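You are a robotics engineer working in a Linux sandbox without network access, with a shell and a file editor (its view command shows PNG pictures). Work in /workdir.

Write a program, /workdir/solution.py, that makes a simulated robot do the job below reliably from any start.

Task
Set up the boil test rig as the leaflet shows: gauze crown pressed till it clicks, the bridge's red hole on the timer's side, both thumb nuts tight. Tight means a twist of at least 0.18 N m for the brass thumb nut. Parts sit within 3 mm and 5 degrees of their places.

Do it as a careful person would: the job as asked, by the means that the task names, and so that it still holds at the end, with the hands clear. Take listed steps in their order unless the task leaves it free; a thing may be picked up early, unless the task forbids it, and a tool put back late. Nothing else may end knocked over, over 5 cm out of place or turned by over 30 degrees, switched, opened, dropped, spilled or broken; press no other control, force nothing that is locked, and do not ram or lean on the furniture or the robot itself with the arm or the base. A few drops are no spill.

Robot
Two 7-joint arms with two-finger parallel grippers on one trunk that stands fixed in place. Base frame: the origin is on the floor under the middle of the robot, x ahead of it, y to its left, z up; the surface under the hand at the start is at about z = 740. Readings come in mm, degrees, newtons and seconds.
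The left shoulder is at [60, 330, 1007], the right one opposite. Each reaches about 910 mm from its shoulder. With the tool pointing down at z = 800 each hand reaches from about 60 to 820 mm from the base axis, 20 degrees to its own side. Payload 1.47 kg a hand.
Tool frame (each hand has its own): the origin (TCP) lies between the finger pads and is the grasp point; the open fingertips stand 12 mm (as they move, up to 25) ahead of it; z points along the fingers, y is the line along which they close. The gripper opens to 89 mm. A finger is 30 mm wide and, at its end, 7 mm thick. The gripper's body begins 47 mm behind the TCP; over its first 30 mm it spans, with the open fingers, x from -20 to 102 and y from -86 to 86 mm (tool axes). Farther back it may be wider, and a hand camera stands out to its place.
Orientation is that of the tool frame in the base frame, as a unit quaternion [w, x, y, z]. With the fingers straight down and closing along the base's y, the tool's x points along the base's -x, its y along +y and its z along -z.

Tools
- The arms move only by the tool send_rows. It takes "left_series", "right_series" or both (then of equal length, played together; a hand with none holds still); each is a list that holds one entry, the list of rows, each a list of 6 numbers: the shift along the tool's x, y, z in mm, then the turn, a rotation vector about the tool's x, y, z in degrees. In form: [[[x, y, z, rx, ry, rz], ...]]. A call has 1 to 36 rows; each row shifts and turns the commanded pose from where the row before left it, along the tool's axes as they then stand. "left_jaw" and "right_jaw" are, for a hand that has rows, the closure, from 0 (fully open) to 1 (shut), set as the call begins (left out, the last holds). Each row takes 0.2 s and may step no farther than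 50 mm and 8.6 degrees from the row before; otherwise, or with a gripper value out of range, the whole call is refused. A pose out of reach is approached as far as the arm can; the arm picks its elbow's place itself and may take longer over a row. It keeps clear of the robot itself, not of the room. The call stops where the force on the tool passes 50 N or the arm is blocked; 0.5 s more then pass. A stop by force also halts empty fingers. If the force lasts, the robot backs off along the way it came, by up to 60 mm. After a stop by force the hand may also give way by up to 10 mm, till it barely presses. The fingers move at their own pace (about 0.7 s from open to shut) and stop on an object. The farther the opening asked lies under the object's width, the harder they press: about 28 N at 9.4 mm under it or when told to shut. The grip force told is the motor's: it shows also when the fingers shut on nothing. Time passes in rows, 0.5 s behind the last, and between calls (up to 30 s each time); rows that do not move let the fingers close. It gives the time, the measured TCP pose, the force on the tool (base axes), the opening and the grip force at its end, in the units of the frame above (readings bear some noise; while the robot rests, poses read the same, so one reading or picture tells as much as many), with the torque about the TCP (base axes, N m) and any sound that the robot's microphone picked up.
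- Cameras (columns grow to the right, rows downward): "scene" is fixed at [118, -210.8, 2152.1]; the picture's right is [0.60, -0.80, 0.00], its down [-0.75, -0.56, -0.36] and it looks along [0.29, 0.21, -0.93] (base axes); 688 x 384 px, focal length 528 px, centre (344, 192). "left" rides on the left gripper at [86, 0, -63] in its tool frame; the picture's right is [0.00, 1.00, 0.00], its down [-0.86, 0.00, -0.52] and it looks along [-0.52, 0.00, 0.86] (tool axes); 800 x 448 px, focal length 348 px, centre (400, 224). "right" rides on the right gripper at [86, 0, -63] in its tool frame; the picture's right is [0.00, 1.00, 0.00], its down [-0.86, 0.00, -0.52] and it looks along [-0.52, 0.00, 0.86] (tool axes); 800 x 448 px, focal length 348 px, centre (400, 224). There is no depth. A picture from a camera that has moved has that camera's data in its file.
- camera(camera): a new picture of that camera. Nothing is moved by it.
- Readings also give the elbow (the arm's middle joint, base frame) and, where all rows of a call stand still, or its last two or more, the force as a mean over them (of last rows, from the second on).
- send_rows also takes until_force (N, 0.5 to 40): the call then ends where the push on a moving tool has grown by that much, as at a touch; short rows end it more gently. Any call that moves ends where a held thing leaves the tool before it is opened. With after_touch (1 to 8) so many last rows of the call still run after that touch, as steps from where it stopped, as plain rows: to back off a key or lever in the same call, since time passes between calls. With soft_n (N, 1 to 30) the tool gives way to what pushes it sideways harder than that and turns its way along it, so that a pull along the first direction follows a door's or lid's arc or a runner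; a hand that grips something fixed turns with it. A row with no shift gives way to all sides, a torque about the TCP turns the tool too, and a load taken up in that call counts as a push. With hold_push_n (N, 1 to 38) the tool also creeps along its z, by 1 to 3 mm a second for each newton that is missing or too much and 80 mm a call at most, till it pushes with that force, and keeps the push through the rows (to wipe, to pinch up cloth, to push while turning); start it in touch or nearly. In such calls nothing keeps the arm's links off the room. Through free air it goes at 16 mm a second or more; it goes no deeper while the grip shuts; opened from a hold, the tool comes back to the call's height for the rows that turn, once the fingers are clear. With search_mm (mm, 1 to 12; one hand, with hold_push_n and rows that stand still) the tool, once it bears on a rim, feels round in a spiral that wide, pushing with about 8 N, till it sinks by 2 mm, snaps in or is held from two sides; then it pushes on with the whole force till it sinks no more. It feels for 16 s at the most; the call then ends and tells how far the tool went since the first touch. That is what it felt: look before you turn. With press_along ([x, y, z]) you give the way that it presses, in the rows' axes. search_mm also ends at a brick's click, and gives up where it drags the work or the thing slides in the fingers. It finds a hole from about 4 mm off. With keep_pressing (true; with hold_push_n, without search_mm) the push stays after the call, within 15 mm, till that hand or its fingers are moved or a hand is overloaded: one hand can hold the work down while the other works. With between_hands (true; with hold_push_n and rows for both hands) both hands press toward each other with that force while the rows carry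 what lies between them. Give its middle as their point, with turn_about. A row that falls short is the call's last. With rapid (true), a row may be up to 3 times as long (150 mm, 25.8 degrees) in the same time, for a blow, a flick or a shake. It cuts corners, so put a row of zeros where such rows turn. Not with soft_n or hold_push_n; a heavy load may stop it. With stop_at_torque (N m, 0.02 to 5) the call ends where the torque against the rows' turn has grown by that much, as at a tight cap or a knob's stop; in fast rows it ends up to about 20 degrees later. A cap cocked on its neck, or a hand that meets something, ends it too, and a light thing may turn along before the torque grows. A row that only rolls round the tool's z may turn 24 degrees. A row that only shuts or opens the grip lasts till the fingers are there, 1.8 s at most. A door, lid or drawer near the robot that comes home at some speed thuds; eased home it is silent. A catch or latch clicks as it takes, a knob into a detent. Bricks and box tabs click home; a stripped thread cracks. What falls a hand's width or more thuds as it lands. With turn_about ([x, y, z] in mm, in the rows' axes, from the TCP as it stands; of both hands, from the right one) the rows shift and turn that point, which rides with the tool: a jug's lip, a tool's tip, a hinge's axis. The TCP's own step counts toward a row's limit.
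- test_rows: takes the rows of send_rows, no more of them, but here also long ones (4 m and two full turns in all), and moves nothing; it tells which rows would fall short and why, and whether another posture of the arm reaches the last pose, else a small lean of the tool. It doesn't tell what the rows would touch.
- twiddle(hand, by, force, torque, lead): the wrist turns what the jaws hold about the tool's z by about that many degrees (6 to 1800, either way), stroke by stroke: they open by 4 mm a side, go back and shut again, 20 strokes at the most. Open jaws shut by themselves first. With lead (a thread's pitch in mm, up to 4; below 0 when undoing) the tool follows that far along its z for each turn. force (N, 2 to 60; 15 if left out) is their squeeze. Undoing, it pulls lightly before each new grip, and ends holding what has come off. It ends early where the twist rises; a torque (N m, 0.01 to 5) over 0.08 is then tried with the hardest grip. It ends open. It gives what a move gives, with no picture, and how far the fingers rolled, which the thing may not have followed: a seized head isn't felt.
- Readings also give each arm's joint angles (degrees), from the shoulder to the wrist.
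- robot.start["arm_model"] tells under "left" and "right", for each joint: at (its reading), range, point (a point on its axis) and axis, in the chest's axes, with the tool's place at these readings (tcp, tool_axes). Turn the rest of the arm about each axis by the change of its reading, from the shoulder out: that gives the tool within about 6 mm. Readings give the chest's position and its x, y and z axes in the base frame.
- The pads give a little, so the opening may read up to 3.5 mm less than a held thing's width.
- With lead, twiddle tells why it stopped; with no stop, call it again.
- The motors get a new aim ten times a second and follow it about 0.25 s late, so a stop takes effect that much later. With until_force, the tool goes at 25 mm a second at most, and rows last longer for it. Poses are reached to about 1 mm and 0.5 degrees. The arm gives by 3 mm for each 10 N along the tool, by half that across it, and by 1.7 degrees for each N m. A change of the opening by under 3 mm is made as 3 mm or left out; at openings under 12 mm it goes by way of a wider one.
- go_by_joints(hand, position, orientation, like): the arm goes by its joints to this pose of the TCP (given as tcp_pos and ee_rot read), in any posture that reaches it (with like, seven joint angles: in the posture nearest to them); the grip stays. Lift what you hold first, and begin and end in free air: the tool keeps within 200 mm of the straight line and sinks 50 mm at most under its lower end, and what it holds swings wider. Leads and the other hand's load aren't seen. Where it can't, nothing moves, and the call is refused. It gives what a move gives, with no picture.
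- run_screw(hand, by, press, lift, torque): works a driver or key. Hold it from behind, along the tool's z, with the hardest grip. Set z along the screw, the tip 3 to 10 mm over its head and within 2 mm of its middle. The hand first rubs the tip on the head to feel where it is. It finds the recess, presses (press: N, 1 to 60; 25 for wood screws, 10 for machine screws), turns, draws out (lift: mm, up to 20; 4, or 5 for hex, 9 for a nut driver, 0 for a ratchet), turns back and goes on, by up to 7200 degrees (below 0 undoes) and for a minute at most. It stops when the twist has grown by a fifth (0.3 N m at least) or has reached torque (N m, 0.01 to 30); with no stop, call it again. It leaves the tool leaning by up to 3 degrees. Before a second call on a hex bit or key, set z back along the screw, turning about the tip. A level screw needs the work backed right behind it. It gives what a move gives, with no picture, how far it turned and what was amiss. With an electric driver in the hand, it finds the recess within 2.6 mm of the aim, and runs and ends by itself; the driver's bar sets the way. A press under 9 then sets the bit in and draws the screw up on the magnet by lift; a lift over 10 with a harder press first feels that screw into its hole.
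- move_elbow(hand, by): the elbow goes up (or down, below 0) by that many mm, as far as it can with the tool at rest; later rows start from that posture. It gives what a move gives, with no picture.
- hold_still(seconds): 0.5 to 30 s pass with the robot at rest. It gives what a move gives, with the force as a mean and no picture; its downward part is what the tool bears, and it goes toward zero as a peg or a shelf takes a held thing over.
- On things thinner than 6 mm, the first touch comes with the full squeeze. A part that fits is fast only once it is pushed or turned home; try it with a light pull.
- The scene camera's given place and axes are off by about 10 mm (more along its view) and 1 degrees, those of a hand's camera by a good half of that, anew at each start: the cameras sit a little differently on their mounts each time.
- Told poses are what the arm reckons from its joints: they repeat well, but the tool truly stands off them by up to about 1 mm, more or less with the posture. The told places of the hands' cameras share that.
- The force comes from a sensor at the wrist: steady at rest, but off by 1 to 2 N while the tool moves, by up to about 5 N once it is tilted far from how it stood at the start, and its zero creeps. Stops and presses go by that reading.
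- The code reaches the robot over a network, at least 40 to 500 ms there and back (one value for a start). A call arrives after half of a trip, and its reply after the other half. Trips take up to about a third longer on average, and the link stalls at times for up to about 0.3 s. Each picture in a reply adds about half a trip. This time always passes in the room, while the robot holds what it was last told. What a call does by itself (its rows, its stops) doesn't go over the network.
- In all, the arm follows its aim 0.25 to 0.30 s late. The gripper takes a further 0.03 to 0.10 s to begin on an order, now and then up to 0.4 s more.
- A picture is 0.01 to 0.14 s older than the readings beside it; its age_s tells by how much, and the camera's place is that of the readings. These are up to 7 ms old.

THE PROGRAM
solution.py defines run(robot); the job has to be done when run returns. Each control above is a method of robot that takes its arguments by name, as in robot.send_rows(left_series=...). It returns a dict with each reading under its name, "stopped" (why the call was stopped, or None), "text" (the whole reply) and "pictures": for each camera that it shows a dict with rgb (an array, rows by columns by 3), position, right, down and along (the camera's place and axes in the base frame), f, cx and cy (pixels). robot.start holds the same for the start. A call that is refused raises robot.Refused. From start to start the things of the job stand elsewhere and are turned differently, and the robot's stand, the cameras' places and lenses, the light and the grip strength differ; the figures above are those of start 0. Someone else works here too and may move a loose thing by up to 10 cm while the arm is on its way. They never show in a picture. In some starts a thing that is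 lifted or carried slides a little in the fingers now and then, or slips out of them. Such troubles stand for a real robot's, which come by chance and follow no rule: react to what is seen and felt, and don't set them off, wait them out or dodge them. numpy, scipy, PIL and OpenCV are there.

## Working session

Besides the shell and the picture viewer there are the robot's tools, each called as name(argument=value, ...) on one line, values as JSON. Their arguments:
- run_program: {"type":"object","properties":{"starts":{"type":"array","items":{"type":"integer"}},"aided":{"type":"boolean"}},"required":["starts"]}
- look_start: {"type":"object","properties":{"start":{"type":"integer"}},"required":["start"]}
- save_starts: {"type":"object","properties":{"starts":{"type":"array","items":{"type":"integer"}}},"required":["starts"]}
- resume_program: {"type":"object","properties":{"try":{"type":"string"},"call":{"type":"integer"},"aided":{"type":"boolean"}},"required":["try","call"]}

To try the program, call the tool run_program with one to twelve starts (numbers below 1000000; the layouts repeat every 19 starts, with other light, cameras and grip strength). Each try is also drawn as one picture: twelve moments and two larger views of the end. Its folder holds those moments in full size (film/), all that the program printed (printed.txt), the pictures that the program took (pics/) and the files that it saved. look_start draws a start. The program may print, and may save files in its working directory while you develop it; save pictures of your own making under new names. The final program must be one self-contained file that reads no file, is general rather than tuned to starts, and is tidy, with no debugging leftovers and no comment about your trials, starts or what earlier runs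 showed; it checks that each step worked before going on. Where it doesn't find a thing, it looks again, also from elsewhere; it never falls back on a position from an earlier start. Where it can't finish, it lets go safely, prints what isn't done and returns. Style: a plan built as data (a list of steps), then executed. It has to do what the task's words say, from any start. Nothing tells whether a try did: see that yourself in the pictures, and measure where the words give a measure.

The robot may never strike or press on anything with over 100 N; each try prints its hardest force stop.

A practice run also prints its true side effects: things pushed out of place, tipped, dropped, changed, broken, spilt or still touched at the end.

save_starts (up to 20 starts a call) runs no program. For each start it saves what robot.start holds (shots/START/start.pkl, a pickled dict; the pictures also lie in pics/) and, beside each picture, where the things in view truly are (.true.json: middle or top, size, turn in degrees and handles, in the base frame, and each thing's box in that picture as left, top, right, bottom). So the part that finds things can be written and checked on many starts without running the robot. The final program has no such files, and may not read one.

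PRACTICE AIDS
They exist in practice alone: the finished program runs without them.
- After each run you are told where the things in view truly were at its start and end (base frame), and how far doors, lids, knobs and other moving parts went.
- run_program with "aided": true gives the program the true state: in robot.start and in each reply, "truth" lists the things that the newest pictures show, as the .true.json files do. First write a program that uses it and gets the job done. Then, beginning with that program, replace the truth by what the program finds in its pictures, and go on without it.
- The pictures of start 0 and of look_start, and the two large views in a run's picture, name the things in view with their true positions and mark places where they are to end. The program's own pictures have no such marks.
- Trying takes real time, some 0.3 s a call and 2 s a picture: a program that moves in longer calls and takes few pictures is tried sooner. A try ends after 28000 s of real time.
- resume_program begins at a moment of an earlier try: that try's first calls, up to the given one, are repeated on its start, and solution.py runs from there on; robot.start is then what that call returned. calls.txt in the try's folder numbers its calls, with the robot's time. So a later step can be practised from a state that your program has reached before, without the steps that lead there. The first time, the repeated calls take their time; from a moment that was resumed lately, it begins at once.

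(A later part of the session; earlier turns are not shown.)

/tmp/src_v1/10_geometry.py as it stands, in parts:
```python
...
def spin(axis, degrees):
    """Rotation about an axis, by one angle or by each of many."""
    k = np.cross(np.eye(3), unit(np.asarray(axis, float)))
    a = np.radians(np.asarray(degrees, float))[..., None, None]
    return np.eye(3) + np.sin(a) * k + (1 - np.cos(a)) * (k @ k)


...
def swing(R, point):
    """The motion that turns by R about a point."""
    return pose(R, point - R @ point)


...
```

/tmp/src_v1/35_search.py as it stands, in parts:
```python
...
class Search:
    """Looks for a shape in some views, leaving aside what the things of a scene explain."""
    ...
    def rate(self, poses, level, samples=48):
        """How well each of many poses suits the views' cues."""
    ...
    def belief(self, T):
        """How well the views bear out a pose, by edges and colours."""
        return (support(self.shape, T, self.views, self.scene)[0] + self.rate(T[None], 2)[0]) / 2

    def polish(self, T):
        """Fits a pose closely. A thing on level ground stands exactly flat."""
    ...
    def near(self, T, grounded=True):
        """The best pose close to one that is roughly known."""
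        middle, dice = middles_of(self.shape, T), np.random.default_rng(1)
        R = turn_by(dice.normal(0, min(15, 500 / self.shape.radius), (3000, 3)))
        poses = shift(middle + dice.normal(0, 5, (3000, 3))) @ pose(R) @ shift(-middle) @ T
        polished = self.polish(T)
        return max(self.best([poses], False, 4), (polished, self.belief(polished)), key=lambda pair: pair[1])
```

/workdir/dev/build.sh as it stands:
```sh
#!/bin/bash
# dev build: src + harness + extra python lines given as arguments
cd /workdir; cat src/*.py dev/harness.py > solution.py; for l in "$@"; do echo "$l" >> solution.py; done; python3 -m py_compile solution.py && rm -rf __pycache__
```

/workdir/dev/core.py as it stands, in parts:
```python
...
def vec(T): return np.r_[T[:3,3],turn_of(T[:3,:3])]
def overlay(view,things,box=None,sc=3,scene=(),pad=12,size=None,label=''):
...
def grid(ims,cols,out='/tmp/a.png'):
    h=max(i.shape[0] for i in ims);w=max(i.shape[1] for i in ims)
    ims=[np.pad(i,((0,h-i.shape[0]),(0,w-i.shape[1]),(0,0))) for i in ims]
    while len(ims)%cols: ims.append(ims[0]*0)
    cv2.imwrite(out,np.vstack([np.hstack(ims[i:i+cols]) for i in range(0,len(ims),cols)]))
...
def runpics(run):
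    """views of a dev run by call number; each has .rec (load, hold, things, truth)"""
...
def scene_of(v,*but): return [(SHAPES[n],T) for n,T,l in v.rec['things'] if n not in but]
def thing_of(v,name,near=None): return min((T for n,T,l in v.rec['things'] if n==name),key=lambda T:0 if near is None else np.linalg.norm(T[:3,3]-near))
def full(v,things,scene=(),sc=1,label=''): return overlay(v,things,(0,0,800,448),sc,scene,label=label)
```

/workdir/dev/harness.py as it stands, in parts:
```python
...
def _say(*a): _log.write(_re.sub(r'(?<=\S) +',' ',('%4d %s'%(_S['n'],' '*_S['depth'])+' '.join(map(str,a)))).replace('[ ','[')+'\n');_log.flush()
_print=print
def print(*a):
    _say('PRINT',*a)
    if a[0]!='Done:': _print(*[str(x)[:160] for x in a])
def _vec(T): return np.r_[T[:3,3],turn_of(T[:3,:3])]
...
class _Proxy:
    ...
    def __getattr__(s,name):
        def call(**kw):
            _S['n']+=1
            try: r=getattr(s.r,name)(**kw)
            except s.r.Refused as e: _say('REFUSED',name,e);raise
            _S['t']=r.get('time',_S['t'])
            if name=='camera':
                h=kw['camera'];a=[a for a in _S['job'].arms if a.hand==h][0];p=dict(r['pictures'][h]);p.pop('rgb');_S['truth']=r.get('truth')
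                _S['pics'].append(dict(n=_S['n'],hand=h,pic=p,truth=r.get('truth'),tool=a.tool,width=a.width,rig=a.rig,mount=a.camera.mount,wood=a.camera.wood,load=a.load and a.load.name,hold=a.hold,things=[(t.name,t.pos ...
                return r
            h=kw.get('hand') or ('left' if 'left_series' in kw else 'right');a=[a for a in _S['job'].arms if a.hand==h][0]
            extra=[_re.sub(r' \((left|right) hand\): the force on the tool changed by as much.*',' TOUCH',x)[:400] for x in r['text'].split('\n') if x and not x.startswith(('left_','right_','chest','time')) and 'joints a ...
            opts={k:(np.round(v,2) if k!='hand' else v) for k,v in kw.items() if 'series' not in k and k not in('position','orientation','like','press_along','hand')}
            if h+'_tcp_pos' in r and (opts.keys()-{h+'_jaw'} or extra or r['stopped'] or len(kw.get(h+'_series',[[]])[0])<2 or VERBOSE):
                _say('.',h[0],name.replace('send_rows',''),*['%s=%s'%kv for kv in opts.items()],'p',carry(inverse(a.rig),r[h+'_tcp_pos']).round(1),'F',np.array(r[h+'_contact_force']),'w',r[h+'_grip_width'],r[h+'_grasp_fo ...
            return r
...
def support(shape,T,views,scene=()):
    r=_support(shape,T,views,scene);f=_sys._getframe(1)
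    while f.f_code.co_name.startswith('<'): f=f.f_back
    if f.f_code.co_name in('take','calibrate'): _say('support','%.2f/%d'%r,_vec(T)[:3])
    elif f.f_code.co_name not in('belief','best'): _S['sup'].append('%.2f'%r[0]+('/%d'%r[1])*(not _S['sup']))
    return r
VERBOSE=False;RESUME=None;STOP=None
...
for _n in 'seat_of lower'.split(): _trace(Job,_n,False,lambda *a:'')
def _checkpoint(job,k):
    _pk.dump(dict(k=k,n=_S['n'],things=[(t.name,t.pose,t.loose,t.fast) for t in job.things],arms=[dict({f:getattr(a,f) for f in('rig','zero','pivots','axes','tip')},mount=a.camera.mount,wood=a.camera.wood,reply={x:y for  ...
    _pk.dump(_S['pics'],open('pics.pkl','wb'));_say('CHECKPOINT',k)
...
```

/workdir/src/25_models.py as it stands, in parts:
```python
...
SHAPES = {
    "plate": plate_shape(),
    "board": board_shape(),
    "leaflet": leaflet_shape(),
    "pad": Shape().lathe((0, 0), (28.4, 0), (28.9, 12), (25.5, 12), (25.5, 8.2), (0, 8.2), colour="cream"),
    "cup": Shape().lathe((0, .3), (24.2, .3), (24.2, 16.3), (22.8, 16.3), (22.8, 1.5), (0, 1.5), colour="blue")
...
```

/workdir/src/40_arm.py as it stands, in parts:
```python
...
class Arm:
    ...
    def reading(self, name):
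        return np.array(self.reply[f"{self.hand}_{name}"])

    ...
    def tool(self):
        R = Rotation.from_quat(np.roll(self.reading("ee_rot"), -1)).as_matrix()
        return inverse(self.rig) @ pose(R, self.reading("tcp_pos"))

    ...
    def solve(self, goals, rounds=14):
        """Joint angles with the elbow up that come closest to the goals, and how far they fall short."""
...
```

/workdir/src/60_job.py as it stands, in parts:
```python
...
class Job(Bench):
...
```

```bash
cd /workdir; tail -8 runs/012_start4/calls.txt | cut -c1-400; cat runs/012_start10/log.txt | cut -c1-200; tail -6 runs/012_start10/calls.txt | cut -c1-300; cut -c1-230 runs/012_start13/log.txt | sed -n 12,200p
```

```text
32 68.3 s camera
33 72.1 s send_rows
34 72.4 s camera
35 79.5 s send_rows
36 82.4 s send_rows
37 82.7 s camera
38 87.6 s send_rows
39 93.9 s send_rows
   0 > survey [0s/0s]
   1 . r go_by_joints p [400.5 -229.5 318.3] F [-0.1 0. -0.1] w 88.8 0.1
   2 . l go_by_joints p [399.7 230.3 317.5] F [0.2 0. -0.7] w 88.8 0.1
   2 > calibrate right [4s/2s]
  23 . r until_force=3 p [0.2 -0. 19.6] F [-0.1 -0.2 0.6] w 0.0 22.6 stopped in row 11 TOUCH
  24 support 0.55/12298 [0. 0. 0.]
  24 < calibrate (View View View View View) [715.1 -49.7 762.3 0. 0. 0. ] [0.9 -0.3 6. 0.1 -0.1 -0.3]
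  34 > calibrate left [65s/49s]
  38 < calibrate [721.4 -42.8 762. 0. 0. 0.9] [0. 0. 0. 0. 0. -0.]
  38 PRINT Gave up: the left hand did not get where it was sent. Not done: heat pad in the inner ring; burner cup on the pad; wick in the cup; gauze crown clicked onto the cup; mesh stand round the bu
34 65.5 s camera
35 72.4 s send_rows
36 75.2 s send_rows
37 75.5 s camera
38 79.9 s send_rows
39 85.8 s send_rows
  73 < examine ([-44.9 -201.2 -8.3 54.3 68. -64.1] 0.45) 
  73 < locate True <red [-23.7 -300.2 7.1] t81>err[-0.6 -0.5 0. ] t81/82
  73 <plate [-1.8 -3. -0.5] t0> <board [-36.1 -111.9 -4.8] t0> <leaflet [259. -3.2 111.3] t31> <bridge [-129.7 -0.6 -5. ] t0> <post [-84.7 -325.1 69.5] t0> <post [-85.1 -255. 69.5] t0> <timer [-134.1 -386.3 -1.9] t23> <nut [-221.7
  73 CHECKPOINT 0
  73 > do 'heat pad in th' [178s/209s]
  80 < examine ([-181.8 185.1 -10. -0. 0. 4.6] 0.50) 
  80 < locate True <pad [-181.8 185.1 -3.8] t0>err[0.2 0.2 -0.4] t0/0
  80 > take Move(left pad c2.2 w58 p4 lean4/4 seat) [195s/223s]
  82 support 0.57/264 [-181.8 185. -10. ]
  83 . l until_force=5 p [-179.9 184.5 17.7] F [-0.5 0.1 0.5] w 70.8 0.1
  84 . l left_jaw=0.46 p [-180. 184.5 17.8] F [-0.5 0.2 0.4] w 56.8 23.9
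  85 < inspect [1.7 -0.4 27.8 -177.8 23.4 6.4] err[0.4 -0.1 -0.5] t0/0 0.44/252 0.45 0.41 0.44 0.28 0.22
  86 . l until_force=12 p [-180.5 184.9 48. ] F [-0.4 -0.1 -0.5] w 56.8 23.8
  87 < inspect [1.7 -0.4 27.8 -177.8 23.4 6.4] err[0.9 0.3 -0.3] t0/0 0.39/252 0.42 0.43 0.41 0.31 0.20
  87 > insert Move(left pad c2.2 w58 p4 lean4/4 seat) 'heat pad in th' [207s/236s]
  89 < inspect [1.7 -0.4 27.8 -177.8 23.4 6.4] err[0.5 -0.7 0.1] t0/0 0.45/252 0.46 0.40 0.46 0.44 0.26
  89 < seat_of [0.1 -0.3 0. 0. 0. 0. ] 
  90 . l until_force=3.0 p [0.5 -1.2 27.8] F [-0.6 -0.1 0.3] w 56.8 23.4 stopped in row 8 TOUCH
  90 < lower -0.08 
  91 . l left_jaw=0.2 p [0.4 -1.2 27.7] F [-0.6 -0.2 0.1] w 70.4 0.1
  96 < check <pad [-1. -0.1 6. ] t0> off 1.0 0.1 err[-0.3 -0.3 -0.5] t0/0 0.60/492 0.60
  96 PRINT Done: heat pad in the inner ring
  96 CHECKPOINT 1
  96 > do 'burner cup on ' [223s/253s]
 102 < examine ([-220.2 263.7 -9.4 -0.9 -1.2 -1.4] 0.48) 
 102 < locate True <cup [-220.4 263.8 -2.8] t1>err[0.8 0.1 0.5] t1/0
 102 > take Move(left cup c2.8 w52 p8 lean7/8 seat) [233s/264s]
 104 support 0.03/273 [-219.9 263.4 -9.4]
 104 PRINT burner cup on the pad: the cup does not show where it was
 110 < examine ([-247.1 272.1 0.7 -9.2 139. -1.6] 0.08) 
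 122 < examine ([-145.2 211.7 -10.3 0. 0. 17.6] 0.42) 
 122 < locate True <cup [-145.2 211.7 -3.7] t0>err[0.9 0.8 -0.4] t0/0
 122 > take Move(left cup c1.7 w52 p4 lean4/4 seat) [274s/303s]
 124 support 0.55/273 [-145.2 211.4 -10.3]
 125 . l until_force=5 p [-144.7 211.3 19.2] F [-0.5 -0.1 0. ] w 66.0 0.1
 126 . l left_jaw=0.52 p [-144.8 211. 19. ] F [-0.4 0. -0.4] w 51.9 24.9
 127 < inspect [0.6 -0.2 29.2 -173.1 46.4 5.4] err[0.5 0.2 -1.3] t0/0 0.41/270 0.42 0.42 0.32 0.48 0.27
 128 . l until_force=12 p [-144.4 210.9 49.6] F [-0.4 -0.4 -0.3] w 51.9 25.6
 129 < inspect [0.6 -0.2 29.2 -173.1 46.4 5.4] err[-0.1 0.1 -0.7] t0/0 0.42/270 0.45 0.45 0.39 0.39 0.38
 129 > insert Move(left cup c1.7 w52 p4 lean4/4 seat) 'burner cup on ' [290s/320s]
 131 < inspect [0.6 -0.2 29.2 -173.1 46.4 5.4] err[-0.6 -0.1 -0.3] t1/0 0.43/270 0.43 0.46 0.42 0.43 0.33
 131 < seat_of [-1.5 -0. 8. 0. 0. 0. ] 
 132 . l until_force=3.0 p [-0.5 0. 37.2] F [0. -0.6 0.3] w 51.9 25.1 stopped in row 8 TOUCH
 132 < lower -0.02 
 133 . l left_jaw=0.26 p [-0.6 0. 37.2] F [-0.1 -0.1 -0.2] w 64.9 0.2
 138 < check <cup [-0.7 -0.4 14.9] t0> off 0.9 0.4 err[0. -0.6 0.2] t0/0 0.54/517 0.54
 138 PRINT Done: burner cup on the pad
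 138 CHECKPOINT 2
 138 > do 'wick in the cu' [306s/341s]
 144 < examine ([-243.5 349.9 7.1 34.7 147.4 8.7] 0.56) 
 144 < locate True <wick [-238.9 349.9 -1.1] t151>err[0.8 0.1 0.7] t151/29
 144 > take Move(left wick c56.2 w43 p-120 lean35/30 STAGE) [317s/362s]
 146 support 0.60/84 [-243.9 350. 7.1]
 147 . l until_force=5 p [-234.4 343.2 17.9] F [-0.3 -1. 0.1] w 56.1 0.0
 148 . l left_jaw=0.59 p [-234.7 342.7 18.4] F [-0.7 -0.6 0.6] w 37.6 2.6
 149 < inspect [-5.7 -0.1 -7.8 79.5 1.9 159.9] err[7.9 -3. 2.4] t158/29 0.18/88 0.19 0.29 0.17 0.22 0.28
 150 . l until_force=12 p [-235.3 342.5 47.7] F [-0.5 -0.7 -0.3] w 37.2 2.2
 151 < inspect [-24.4 0.3 -1.2 96.6 1.4 150.2] err[-6.4 2.7 -1.1] t146/29 0.07/99 0.10 0.42 0.19 0.24 0.15
 151 > lay left [-140. 304.6 27.4 110.4 -110.4 29.6] 43.00 [341s/384s]
 153 . l until_force=3.0 p [-139.5 304.1 24.5] F [-0.5 -0.3 -0.1] w 37.2 1.4 stopped in row 15 TOUCH
 153 < lower 3.05 
 154 . l left_jaw=0.37 p [-139.6 303.9 24.4] F [-0.2 -0.2 -0.2] w 56.1 0.1
 161 < examine ([-139.7 298.4 11.2 59.6 80.9 -81.9] 0.53) 
 161 < locate True <wick [-139.7 289. 11.3] t89>err[0.6 0.2 -0.1] t89/90
 161 > take Move(left wick c12.5 w43 p-60 lean29/60 STAGE) [362s/414s]
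 163 support 0.74/117 [-139.2 299.3 11.2]
 164 . l until_force=5 p [-139.2 272.7 27.1] F [-0.4 -0.4 -0.2] w 52.8 0.0
 165 . l left_jaw=0.59 p [-139.3 272.9 27.2] F [-0.6 -0.6 0.7] w 37.6 2.0
 166 < inspect [-9.3 -2.5 30.1 -166. -21.9 -52.5] err[0.3 -1.3 -1.5] t64/90 0.24/83 0.25 0.36 0.44 0.47 0.21
 167 . l until_force=12 p [-138.9 272.9 30.1] F [-0.5 -0.4 0. ] w 37.2 1.4 stopped in row 1 (left hand): the held thing left the tool; the commanded pose is now the measured one
 167 PRINT wick in the cup: the wick did not come up
 167 > lay left [-127.5 289.6 30.2 -111.6 112.3 31. ] 37.20 [380s/430s]
 169 . l until_force=3.0 p [-127.9 289.4 26.2] F [-0.6 -0.5 -0.2] w 37.2 1.6 stopped in row 15 TOUCH
 169 < lower 1.91 
 170 . l left_jaw=0.44 p [-127.8 289.4 26.3] F [-0.4 -0.5 -0.2] w 49.9 0.0
 177 < examine ([-129. 315.4 11.6 64.7 76.4 -75.6] 0.58) 
 177 < locate True <wick [-128.9 306. 11.5] t90>err[1.3 1.1 0.1] t90/90
 177 > take Move(left wick c11.7 w43 p45 lean46/45 STAGE) [399s/451s]
 179 support 0.43/120 [-128.5 315.2 11.6]
 180 . l until_force=5 p [-130.2 285.6 25. ] F [-0.3 -0.2 0.1] w 52.8 0.0
 181 . l left_jaw=0.59 p [-130.8 284.9 25.3] F [-0.2 -0.7 0.3] w 38.1 2.5
 182 < inspect [-7.3 -2. 30.5 -17.9 137.9 7. ] err[0.3 -0.4 5. ] t86/90 0.32/49 0.31 0.23 0.33 0.44 0.41
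 183 . l until_force=12 p [-130.6 284.5 54.6] F [-0.2 -0.5 -0.2] w 37.2 1.8
 184 < inspect [-6.4 -1.8 30.5 -17.6 137.6 7.3] err[0.4 -0.7 5.4] t87/90 0.36/77 0.46 0.22 0.21 0.30 0.40
 184 > lay left [-136.5 303.2 20.3 115.4 88.5 -47.8] 43.00 [415s/467s]
 186 . l until_force=3.0 p [-136.9 302.9 20.3] F [-0.6 -0.2 -0.3] w 37.2 2.2 stopped in row 14 TOUCH
 186 < lower 6.00 
 187 . l left_jaw=0.37 p [-136.9 302.9 20.3] F [-0.5 -0.5 -0.5] w 56.1 0.0
 194 < examine ([-140.4 289.7 -10. -0. -0. -124.1] 0.57) 
 194 < locate True <wick [-140.4 289.7 -0.6] t0>err[0.9 -0.2 -1.1] t0/180
 194 > take Move(left wick c1.8 w43 p4 lean4/4 seat) [438s/495s]
 196 support 0.71/119 [-140.8 289.5 -10. ]
 197 . l until_force=5 p [-139.7 289.5 27.1] F [-0.6 -0.2 -0.2] w 56.1 0.1
 198 . l left_jaw=0.59 p [-139.7 289.7 28.3] F [-0.9 -0.2 1.1] w 38.1 2.4
 199 < inspect [6.3 -10.9 42.6 -78.4 -136.1 -17.9] err[-3.3 0.2 -7.4] t29/180 0.24/76 0.24 0.48 0.51 0.36 0.43
 200 . l until_force=12 p [-139.4 289.6 57.5] F [-0.4 -0.4 -0.1] w 37.2 2.4
 201 < inspect [7.9 -13.7 38.7 -75.4 -130.9 -21.8] err[-2. 0. -6.2] t36/180 0.08/87 0.50 0.69 0.61 0.64 0.34
 201 > insert Move(left wick c1.8 w43 p4 lean4/4 seat) 'wick in the cu' [451s/509s]
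 203 < inspect [7.9 -13.7 38.7 -75.4 -130.9 -21.8] err[-3.1 -1.7 -6.2] t36/180 0.65/74 0.67 0.59 0.66 0.54 0.35
 203 < seat_of [-0.9 -0.2 9.5 0. 0. 0. ] 
 203 PRINT wick in the cup: the wick has slid too far in the fingers
 203 > lay left [-124.4 306.2 41.9 172.6 46.5 -5.9] 37.20 [456s/515s]
 205 . l until_force=3.0 p [-124.1 305.8 32.2] F [-0.4 -0.1 -0.3] w 37.2 1.8
 205 < lower -3.78 
 206 . l left_jaw=0.44 p [-124.3 305.8 32.2] F [-0.5 0.1 0.1] w 49.5 0.1
 213 < examine ([-124.8 305.3 -10. -0. 0. -48.1] 0.65) 
 213 < locate True <wick [-124.8 305.3 -0.6] t0>err[1.5 0.3 -1.1] t0/180
 213 > take Move(left wick c1.7 w43 p4 lean4/4 seat) [479s/543s]
 215 support 0.75/119 [-124.9 305.1 -10. ]
 216 . l until_force=5 p [-123.9 305.6 27. ] F [-0.5 -0.2 -0.4] w 55.7 0.0
 217 . l left_jaw=0.59 p [-124. 305.6 27.3] F [-0.6 -0.5 0.6] w 37.6 2.3
 218 < inspect [-5. -5. 44.3 -158.2 -65.6 -25.5] err[-4.1 0. -8.3] t22/180 0.28/73 0.28 0.48 0.34 0.50 0.51
 219 . l until_force=12 p [-124. 305.9 57.4] F [-0.5 -0.1 -0.3] w 37.6 1.8
 220 < inspect [-11.2 -11.3 38.1 -150.5 -62.4 -42.1] err[-1.8 0.2 -5.9] t35/180 0.48/85 0.49 0.70 0.47 0.49 0.52
 220 > insert Move(left wick c1.7 w43 p4 lean4/4 seat) 'wick in the cu' [494s/560s]
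 222 < inspect [-11.2 -11.3 38.1 -150.5 -62.4 -42.1] err[-2.2 -2.2 -6.2] t35/180 0.65/77 0.58 0.54 0.53 0.53 0.33
 222 < seat_of [-0.6 -0.4 9.5 0. 0. 0. ] 
 222 PRINT wick in the cup: the wick has slid too far in the fingers
 222 > lay left [-125. 305.6 41.8 173.1 45.9 -6.1] 37.60 [498s/567s]
 224 . l until_force=3.0 p [-125. 305.3 32.6] F [-0.4 -0.5 -0.1] w 37.6 1.1
 224 < lower -3.25 
 225 . l left_jaw=0.43 p [-125. 305.3 32.7] F [-0.7 -0.4 -0.1] w 50.4 0.1
 226 > review [509s/582s]
 254 < examine ([-125.8 304.8 11.6 171.6 53.6 -0.3] 0.63) 
 254 < locate True <wick [-125.8 304.8 2.2] t180>err[0.5 -0.1 -0.1] t180/180
 254 > take Move(left wick c58.4 w43 p-135 lean45/45 STAGE) [591s/684s]
 256 support 0.62/89 [-125.8 304.3 11.6]
 257 . l until_force=5 p [-123.2 317.1 21. ] F [-0.3 -0.2 -0.6] w 56.1 0.1
 258 . l left_jaw=0.59 p [-123.1 317.4 21.4] F [-0.9 -0.2 0.6] w 37.6 2.5
 259 < inspect [9.7 -9.7 -9.3 -17.8 -42.7 -42.5] err[0.8 -1.1 0.4] t180/180 0.39/55 0.37 0.26 0.30 0.26 0.20
 260 . l until_force=12 p [-123.2 318.1 51. ] F [-0.6 -0.2 -0.3] w 36.7 1.8
 261 < inspect [9.7 -9.7 -9.3 -17.8 -42.7 -42.5] err[0.7 -0.4 1. ] t180/180 0.32/53 0.36 0.36 0.41 0.33 0.20
 261 > lay left [-140. 309.1 25.2 100.8 -100.8 41.8] 43.00 [618s/706s]
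 263 . l until_force=3.0 p [-139.4 308.5 23.4] F [0. -0.1 -0.4] w 36.7 1.5 stopped in row 15 TOUCH
 263 < lower 4.20 
 264 . l left_jaw=0.37 p [-139.4 308.5 23.4] F [-0.2 -0.2 -0.4] w 55.7 0.0
 265 > review [632s/722s]
 293 < examine ([-139.4 276.8 11. -59.3 80.8 83.7] 0.50) 
 293 < locate True <wick [-139.5 286.2 11.2] t88>err[0.7 -0.9 -0.2] t88/90
 293 > take Move(left wick c10.1 w43 p45 lean43/45 STAGE) [707s/805s]
 295 support 0.61/120 [-139.1 277.5 11. ]
 296 . l until_force=5 p [-138.6 307.2 25.5] F [-0.5 -0.2 -0.4] w 55.7 0.1
 297 . l left_jaw=0.59 p [-138.6 307.3 25.7] F [-0.6 0. -0.2] w 37.6 1.9
 298 < inspect [-23. 6.2 35.4 18.7 142.1 -6.3] err[0.3 -0.3 -13.4] t80/90 0.28/50 0.29 0.37 0.44 0.38 0.36
 299 . l until_force=12 p [-138.5 307.3 55.4] F [0.1 -0.6 -0.7] w 37.2 1.3
 300 < inspect [-23. 6.2 35.4 18.7 142.1 -6.3] err[0.4 -0.3 -13.7] t80/90 0.44/75 0.44 0.32 0.31 0.28 0.41
 300 > lay left [-136.5 303.2 20.3 115.4 88.5 -47.8] 43.00 [723s/823s]
 302 . l until_force=3.0 p [-136.6 303.1 20.1] F [-0.4 -0.6 -0.4] w 37.6 2.4 stopped in row 14 TOUCH
 302 < lower 5.80 
 303 . l left_jaw=0.37 p [-136.6 303.1 20.2] F [-0.6 -0.4 -0.1] w 56.3 0.0
 304 > review [736s/838s]
 332 < examine ([-140.2 289.9 -10. -0. 0. -3.7] 0.55) 
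 332 < locate True <wick [-140.2 289.9 -0.6] t0>err[1.1 -0. -1.1] t0/180
 332 > take Move(left wick c1.8 w43 p4 lean4/4 seat) [817s/921s]
 334 support 0.76/119 [-140.6 289. -10. ]
 335 . l until_force=5 p [-139.6 289.4 27.1] F [-0.2 -0.4 -0.3] w 56.1 0.0
 336 . l left_jaw=0.59 p [-139. 290.4 27.5] F [-0.2 -0.3 0.9] w 37.6 1.8
 337 < inspect [-15.6 -0. 38.6 173.2 0.1 48.6] err[-1.2 1. -6.1] t35/180 0.27/72 0.27 0.65 0.47 0.29 0.45
 338 . l until_force=12 p [-139.8 289.9 57.5] F [0. 0.1 -0.4] w 37.2 1.7
 339 < inspect [-15.6 -0. 38.6 173.2 0.1 48.6] err[-2. 0.5 -6.1] t35/180 0.62/77 0.59 0.58 0.46 0.45 0.42
 339 > insert Move(left wick c1.8 w43 p4 lean4/4 seat) 'wick in the cu' [831s/937s]
 341 < inspect [-15.7 0. 38.5 173. 0.2 49.3] err[-3.1 -2. -6. ] t36/179 0.60/77 0.68 0.59 0.58 0.44 0.30
 341 < seat_of [-0.9 -0. 9.5 0. 0. 0. ] 
 341 PRINT wick in the cup: the wick has slid too far in the fingers
 341 PRINT Gave up: it failed too often. Not done: wick in the cup; gauze crown clicked onto the cup; mesh stand round the burner; pot on the stand; lid on the pot; far windscreen in the groove; near windscreen in the groove; left
 341 > lay left [-124.1 306.2 41.9 172.8 46.2 -6.8] 37.20 [836s/942s]
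 343 . l until_force=3.0 p [-124.3 305.5 32.2] F [-0.1 0.1 -0.4] w 37.2 1.8
 343 < lower -3.74 
 344 . l left_jaw=0.44 p [-124.3 305.5 32.2] F [-0.2 -0.2 -0.4] w 49.9 0.0
```

View /workdir/runs/012_start4/film.png

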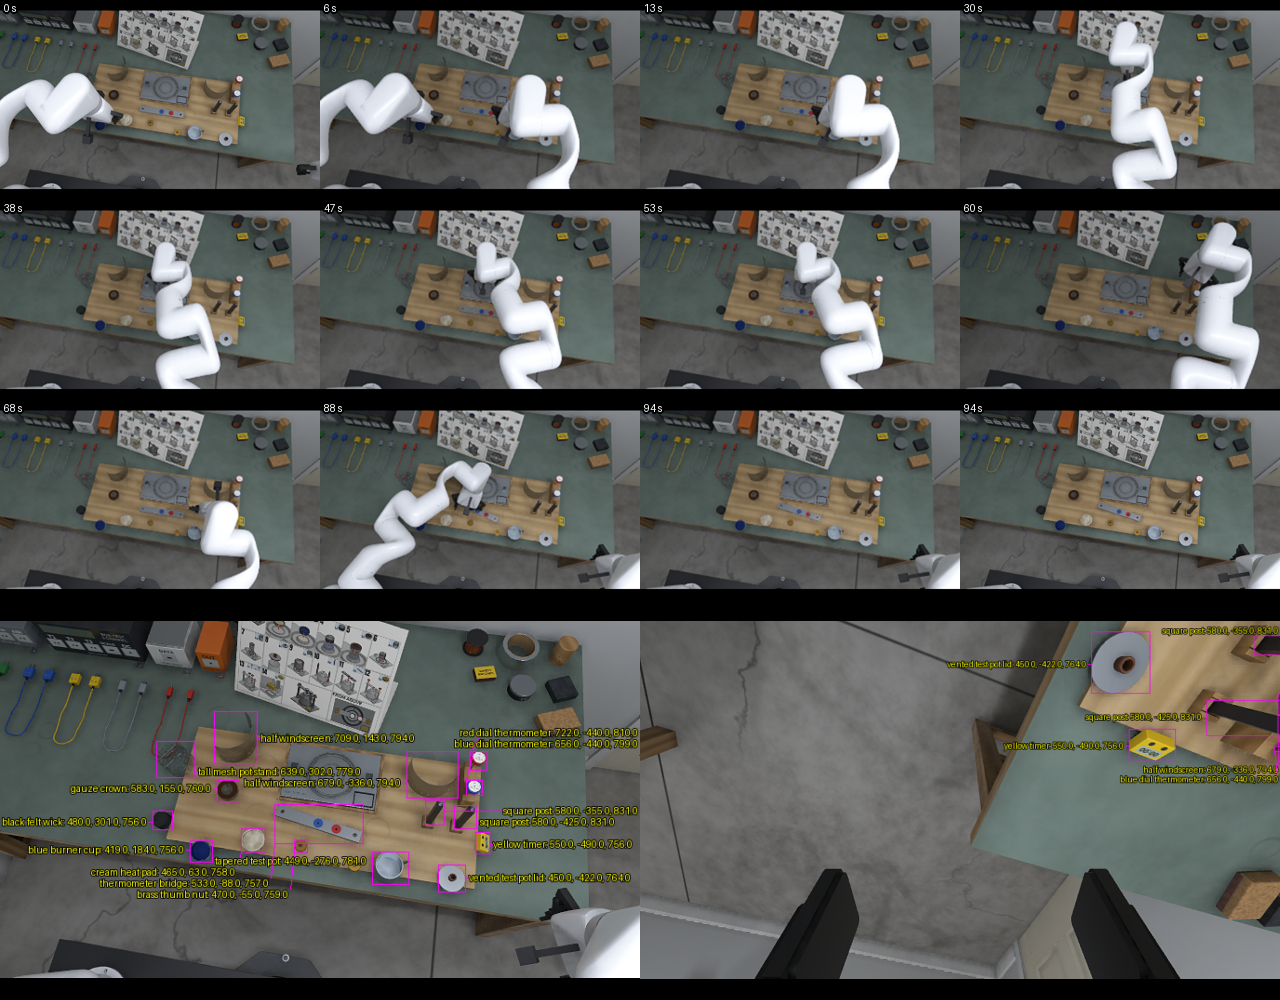

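```bash
cd /workdir; python3 - <<'E'
import re
p='dev/harness.py';s=open(p).read()
s=s.replace("""*(['STOPPED=',r['stopped'],'T',r[h+'_ft_torque']] if name=='twiddle' else []))""","""*(['STOPPED=',r['stopped'],'T',r[h+'_ft_torque']] if name=='twiddle' else []),*(['J',r[h+'_joint angles']] if VERBOSE else []))""")
s=s.replace("def _checkpoint(job,k):","""_sw=Job.swing_to
def _swing(job,arm,goal,*a,**k):
    try: return _sw(job,arm,goal,*a,**k)
    except Trouble: _say('SWING FAILED goal',_vec(goal),'at',_vec(arm.tool),'J',arm.reading('joint angles'),'want',arm.solve(goal[None],30)[0][0],arm.reply['text'][:300].replace('\\n',' | '));raise
Job.swing_to=_swing
def _checkpoint(job,k):""")
open(p,'w').write(s)
E
dev/build.sh 'VERBOSE=True' 'STOP=0'
```

```text
(no output)
```

run_program(starts=[4], aided=true)

```text
start 4: the program ran to its end; ended at 95 s after 39 calls; force stops 0; side effects: none; picture: runs/013_start4/film.png
truly, at the start (base frame, mm): cream heat pad middle [465.0, 63.0, 758.0], turned 150.0 degrees; blue burner cup middle [419.0, 184.0, 756.0], turned 164.0 degrees; black felt wick middle [480.0, 301.0, 756.0], turned -167.0 degrees; tall mesh pot stand middle [639.0, 302.0, 779.0], turned -38.0 degrees; tapered test pot middle [449.0, -276.0, 781.0], turned -155.0 degrees; vented test pot lid middle [450.0, -422.0, 764.0], turned -67.0 degrees; half windscreen middle [709.0, 143.0, 794.0], turned 154.0 degrees; half windscreen middle [679.0, -336.0, 794.0], turned 65.0 degrees; square post middle [580.0, -355.0, 831.0], turned -90.0 degrees; square post middle [580.0, -425.0, 831.0], turned -90.0 degrees; thermometer bridge middle [535.0, -100.0, 757.0], turned -90.0 degrees; blue dial thermometer middle [656.0, -440.0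, 799.0], turned -90.0 degrees; red dial thermometer middle [722.0, -440.0, 810.0], turned -90.0 degrees; yellow timer middle [550.0, -490.0, 756.0], turned -180.0 degrees; gauze crown middle [583.0, 155.0, 760.0], turned 67.0 degrees; brass thumb nut middle [470.0, -55.0, 759.0], turned -90.0 degrees
truly, at the end (base frame, mm): cream heat pad middle [465.0, 63.0, 758.0], turned 150.0 degrees; blue burner cup middle [419.0, 184.0, 756.0], turned 164.0 degrees; black felt wick middle [480.0, 301.0, 756.0], turned -167.0 degrees; tall mesh pot stand middle [639.0, 302.0, 779.0], turned -38.0 degrees; tapered test pot middle [449.0, -276.0, 781.0], turned -155.0 degrees; vented test pot lid middle [450.0, -422.0, 764.0], turned -67.0 degrees; half windscreen middle [709.0, 143.0, 794.0], turned 154.0 degrees; half windscreen middle [679.0, -336.0, 794.0], turned 65.0 degrees; square post middle [580.0, -355.0, 831.0], turned -90.0 degrees; square post middle [580.0, -425.0, 831.0], turned -90.0 degrees; thermometer bridge middle [534.0, -84.0, 757.0], turned -99.0 degrees; blue dial thermometer middle [656.0, -440.0, 799.0], turned -90.0 degrees; red dial thermometer middle [722.0, -440.0, 810.0], turned -90.0 degrees; yellow timer middle [550.0, -490.0, 756.0], turned -180.0 degrees; gauze crown middle [583.0, 155.0, 760.0], turned 67.0 degrees; brass thumb nut middle [470.0, -55.0, 759.0], turned -90.0 degrees
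Gave up: the left hand did not get where it was sent. Not done: heat pad in the inner ring; burner cup on the pad; wick in the cup; gauze crown clicked onto the cup; mesh stand round the burner; pot on the stand; lid on the 
calls 39 sim 95 real 74 cpu 9
```

```bash
cd /workdir; tail -12 runs/013_start4/log.txt | cut -c1-700
```

```text
  27 . r right_jaw=0.0 p [-25.7 -272.7 239.3] F [0. 0. 0.2] w 88.8 0.1 J [-5.5, 30.7, -0.3, 68.1, 4.0, 90.3, -156.3]
  29 . r right_jaw=0.0 p [-4.2 -249.6 243. ] F [0.5 0.1 0.6] w 88.8 0.0 J [-2.3, 24.8, -6.8, 79.2, 18.4, 76.7, -93.1]
  31 . r right_jaw=0.0 p [-171.6 -200.1 244.8] F [0.4 0.4 0.2] w 88.8 0.0 J [8.3, -22.2, -3.5, 138.8, -4.0, 43.4, 7.3]
  33 . r right_jaw=0.0 p [-17.1 -260.3 242.6] F [0.1 0. -0.2] w 88.8 0.0 J [5.3, 21.8, -3.1, 83.5, -14.4, 74.7, 91.2]
  34 > calibrate left [73s/57s]
  35 . r p [-366.1 -440.8 287.2] F [0.1 0.3 0. ] w 88.8 0.0 J [-7.5, -35.7, -25.2, 131.8, -14.5, 81.3, -136.3]
  36 . l left_jaw=0.0 p [399.5 228.8 317.2] F [-0.3 0.2 -0.5] w 88.8 0.1 J [16.5, -18.3, -2.4, 116.0, 3.6, 89.1, -146.0]
  38 . l left_jaw=0.0 p [-126.2 87.7 3. ] F [-3.9 1.1 18.9] w 82.8 0.1 J [33.7, 74.8, 6.4, 31.1, -5.0, 105.6, -143.4]
  38 SWING FAILED goal [-130.9 92.3 -9.9 -0. -151. -25.7] at [-126.2 87.7 3. -0.2 -152.3 -23.9] J [33.7 74.8 6.4 31.1 -5. 105.6 -143.4] want [35.7 76.6 0. 30. 0. 106.3 -144.8] time: 88.6 | left_tcp_pos: [533.4, -11.0, 765.0] | left_ee_rot: [-0.223, 0.005, 0.963, 0.152] | left_contact_force: [-3.9, 1.1, 18.9] | left_ft_torque: [-0.4, -0.2, -0.04] | left_grip_width: 82.8 | left_grasp_force: 0.1 | left_joint angles: [33.7, 74.8, 6.4, 31.1, -5.0, 105.6, -143.4] | left_elbow: [303.0, 161.2, 1
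  38 < calibrate [658.9 -99.7 762. 0. 0. -0.4] [0. 0. -0. -0. -0. -0.]
  38 PRINT Gave up: the left hand did not get where it was sent. Not done: heat pad in the inner ring; burner cup on the pad; wick in the cup; gauze crown clicked onto the cup; mesh stand round the burner; pot on the stand; lid on the pot; far windscreen in the groove; near windscreen in the groove; left post in its socket; right post in its socket; bridge on the posts, red hole on the timer's side; left thumb nut tight; right thumb nut tight; blue thermometer in the blue hole; red thermometer in the red hole; timer in its frame
  39 . l p [-363.8 634.7 291.6] F [0. 0. -0.2] w 88.8 0.0 J [-17.1, -33.5, -17.1, 131.5, -10.9, 81.2, -139.6]
```

```bash
cd /workdir; cat > /tmp/t.py <<'E'
exec(open('/workdir/dev/core.py').read())
d=runpics('012_start0');print([r['n'] for r in d.recs if 66<r['n']<80])
vs=[d[n] for n in (68,70,72)];sh=SHAPES['pad'];T=thing_of(vs[0],'pad');sc=scene_of(vs[0],'pad')
S=Search('pad',vs,sc);U,b=S.near(T);print(vec(U),b,support(sh,U,vs,sc),S.rate(U[None],2))
F=S.polish(U@swing(spin(X,180),6*Z));print(vec(F),S.belief(F),support(sh,F,vs,sc),S.rate(F[None],2))
ims=[overlay(v,[(sh,P)],size=200,scene=sc) for P in (U,F) for v in vs]
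d=runpics('012_start13')
for n in (199,201,203):
    v=d[n];ims.append(cv2.resize(full(v,[(SHAPES['wick'],v.tool@v.rec['hold'])])[130:448,241:559],(200,200)))
grid(ims,3)
E
OMP_NUM_THREADS=1 python3 /tmp/t.py; cat src/20_shapes.py | sed -n 1,143p
```

```text
[68, 70, 72, 74, 77, 79]
[-238.21  366.86  -12.61   -2.81  -19.64   13.9 ] 0.5853822053103781 (np.float64(0.6347026632530525), 782) [0.54]
[-242.54  367.2    -0.78  174.13   20.36   28.9 ] 0.6163181173700725 (np.float64(0.6764837340019456), 427) [0.56]
# ---------------------------------------------------------------- shapes

class Shape:
    """A rigid thing: edges to match, faces that hide them, and skin points with their colours."""

    def __init__(self, gap=2.0, span=180.0, backdrop=False):
        self.gap, self.span = gap, span
        self.backdrop = backdrop          # other things may lie on it or in front of it
        self.edges = np.zeros((0, 7))     # point, direction, thickness of a wire (below 0: a fine detail)
        self.walls = np.zeros((0, 4))     # radius, height, slope and thickness of round outlines
        self.cones = np.zeros((0, 4))     # faces round z, from (r, z) to (r, z)
        self.boxes = np.zeros((0, 2, 3))
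        self.skin = np.zeros((0, 3))
        self.paint = np.zeros(0, "U8")

    @cached_property
    def middle(self):
        return self.skin.mean(0)

    @cached_property
    def radius(self):
        return np.linalg.norm(self.skin - self.middle, axis=1).max()

    @cached_property
    def hull(self):
        return scattered(self.skin, 64)

    @cached_property
    def looks(self):
        """For each of the BEARINGS, a few samples to look for: point, direction and paint (-1 for an edge)."""
        table, paints = [], np.array([list(PAINTS).index(p) if p else -1 for p in self.paint])
        spots = np.c_[self.skin, 0 * self.skin, paints][paints >= 0]
        spots = spots[::len(spots) // 200 + 1]
        for eye in self.middle + 330 * BEARINGS:
            edges = self.outline(eye)
            edges = edges[edges[:, 6] >= 0]
            edges[:, 6] = -1
            edges, shown = (rows[~self.hides(rows[:, :3], eye)] for rows in (edges, spots))
            rows = np.resize(scattered(edges, 48), (48, 7))
            if len(shown) > len(spots) / 10:
                rows[3::4] = np.resize(scattered(shown, 12), (12, 7))
            table.append(rows)
        return np.array(table, np.float32)

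    def edge(self, points, directions, thick=0.0):
        directions = np.broadcast_to(unit(np.asarray(directions, float)), points.shape)
        self.edges = np.vstack([self.edges, np.c_[points, directions, np.full(len(points), thick)]])
        return self.cover(points, "") if thick > 0 else self

    def cover(self, points, colour):
        self.skin = np.vstack([self.skin, points])
        self.paint = np.r_[self.paint, np.full(len(points), colour)]
        return self

    def line(self, *corners, thick=0.0):
        for a, b in zip(corners, corners[1:]):
            self.edge(spaced(a, b, self.gap), np.subtract(b, a), thick)
        return self

    def frame(self, x0, y0, x1, y1, z):
        return self.line((x0, y0, z), (x1, y0, z), (x1, y1, z), (x0, y1, z), (x0, y0, z))

    def cage(self, lo, hi):
        for x in (lo[0], hi[0]):
            for y in (lo[1], hi[1]):
                self.line((x, y, lo[2]), (x, y, hi[2]))
        return self.frame(*lo[:2], *hi[:2], lo[2]).frame(*lo[:2], *hi[:2], hi[2])

    def spokes(self, r, gap):
        a = spaced(-self.span, self.span, min(np.degrees(gap / max(r, .1)), 30))
        return np.c_[np.cos(np.radians(a)), np.sin(np.radians(a)), 0 * a]

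    def ring(self, r, z, at=(0, 0), thick=0.0):
        out = self.spokes(r, self.gap)
        return self.edge(r * out + (*at, z), np.cross(Z, out), thick)

    def spot(self, r0, r1, z, colour, at=(0, 0)):
        for r in spaced(r0, r1, 3):
            self.cover(r * self.spokes(r, 3) + (*at, z), colour)
        return self

    def lathe(self, *profile, colour=""):
        """Faces round z. The profile runs up the outside; a third number 0 marks a faint corner."""
        for (r0, z0, *_), (r1, z1, *_) in zip(profile, profile[1:]):
            self.cones = np.vstack([self.cones, (r0, z0, r1, z1 + .01 * (z0 == z1))])
            for r, z in np.vstack([spaced((r0, z0), (r1, z1), 3), (r0, z0), (r1, z1)]):
                self.cover(r * self.spokes(r, 3) + z * Z, colour if (r, z) not in ((r0, z0), (r1, z1)) else "")
            if z1 - z0 > 3:
                self.walls = np.vstack([self.walls] + [
                    (r, z, (r1 - r0) / (z1 - z0), 0) for r, z in spaced((r0, z0), (r1, z1), self.gap)])
        for r, z, *faint in profile:
            if r and not faint:
                self.ring(r, z)
        return self

    def block(self, lo, hi, colour="", edges=True):
        box = np.array([lo, hi], float)
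        self.boxes = np.vstack([self.boxes, box[None]])
        axes = [np.linspace(a, b, int((b - a) / (1.5 * self.gap)) + 2) for a, b in box.T]
        grid = np.stack(np.meshgrid(*axes), -1).reshape(-1, 3)
        faces = (grid[:, None] == box).sum((1, 2))
        self.cover(grid[faces == 1], colour).cover(grid[faces > 1], "")
        return self.cage(lo, hi) if edges else self

    def well(self, at, inner, wall, z0, z1):
        """Four walls round a rectangular opening."""
        at, inner = np.array(at, float), np.array(inner, float) / 2
        a, b, c, d = at - inner - wall, at - inner, at + inner, at + inner + wall
        for lo, hi in ((a, (b[0], d[1])), ((c[0], a[1]), d), (a, (d[0], b[1])), ((a[0], c[1]), d)):
            self.block((*lo, z0), (*hi, z1), edges=False)
        return self.cage((*b, z0), (*c, z1)).cage((*a, z0), (*d, z1))

    def outline(self, eye):
        """The edges together with the outlines of the round faces, as seen from a point."""
        r, z, slope, thick = self.walls.T
        cos = (r + slope * (eye[2] - z)) / max(np.hypot(*eye[:2]), 1e-6)
        rows = [self.edges]
        for side in (1, -1):
            a = np.arctan2(eye[1], eye[0]) + side * np.arccos(np.clip(cos, -1, 1))
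            out = np.c_[np.cos(a), np.sin(a), 0 * a]
            real = (np.abs(cos) < .95) & (out[:, 0] >= np.cos(np.radians(self.span)))
            rows.append(np.c_[r[:, None] * out + np.outer(z, Z), unit(slope[:, None] * out + Z), thick][real])
        return np.vstack(rows)

    def hides(self, points, eye):
        """Which points the shape hides from an eye; all in the shape's own frame."""
        ray = eye - points
        start = points + 1.5 * unit(ray)
        hidden = through_boxes(start, ray, self.boxes + [[.05], [-.05]])
        r0, z0, r1, z1 = self.cones.T[:, :, None]
        slope = (r1 - r0) / (z1 - z0)
        r, dr = r0 + slope * (start[:, 2] - z0) - .05, slope * ray[:, 2]
        a = (ray[:, :2] ** 2).sum(1) - dr ** 2 + 1e-9
        b = (start[:, :2] * ray[:, :2]).sum(1) - r * dr
        square = b * b - a * ((start[:, :2] ** 2).sum(1) - r ** 2)
        for sign in (1, -1):
            t = (sign * np.sqrt(np.abs(square)) - b) / a
            z = start[:, 2] + t * ray[:, 2]
            within = start[:, 0] + t * ray[:, 0] >= np.abs(r + t * dr) * np.cos(np.radians(self.span)) - .01
            hidden |= ((square > 0) & (t > 0) & (t < 1) & ((z - z0) * (z - z1) < 0) & within).any(0)
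        return hidden
```

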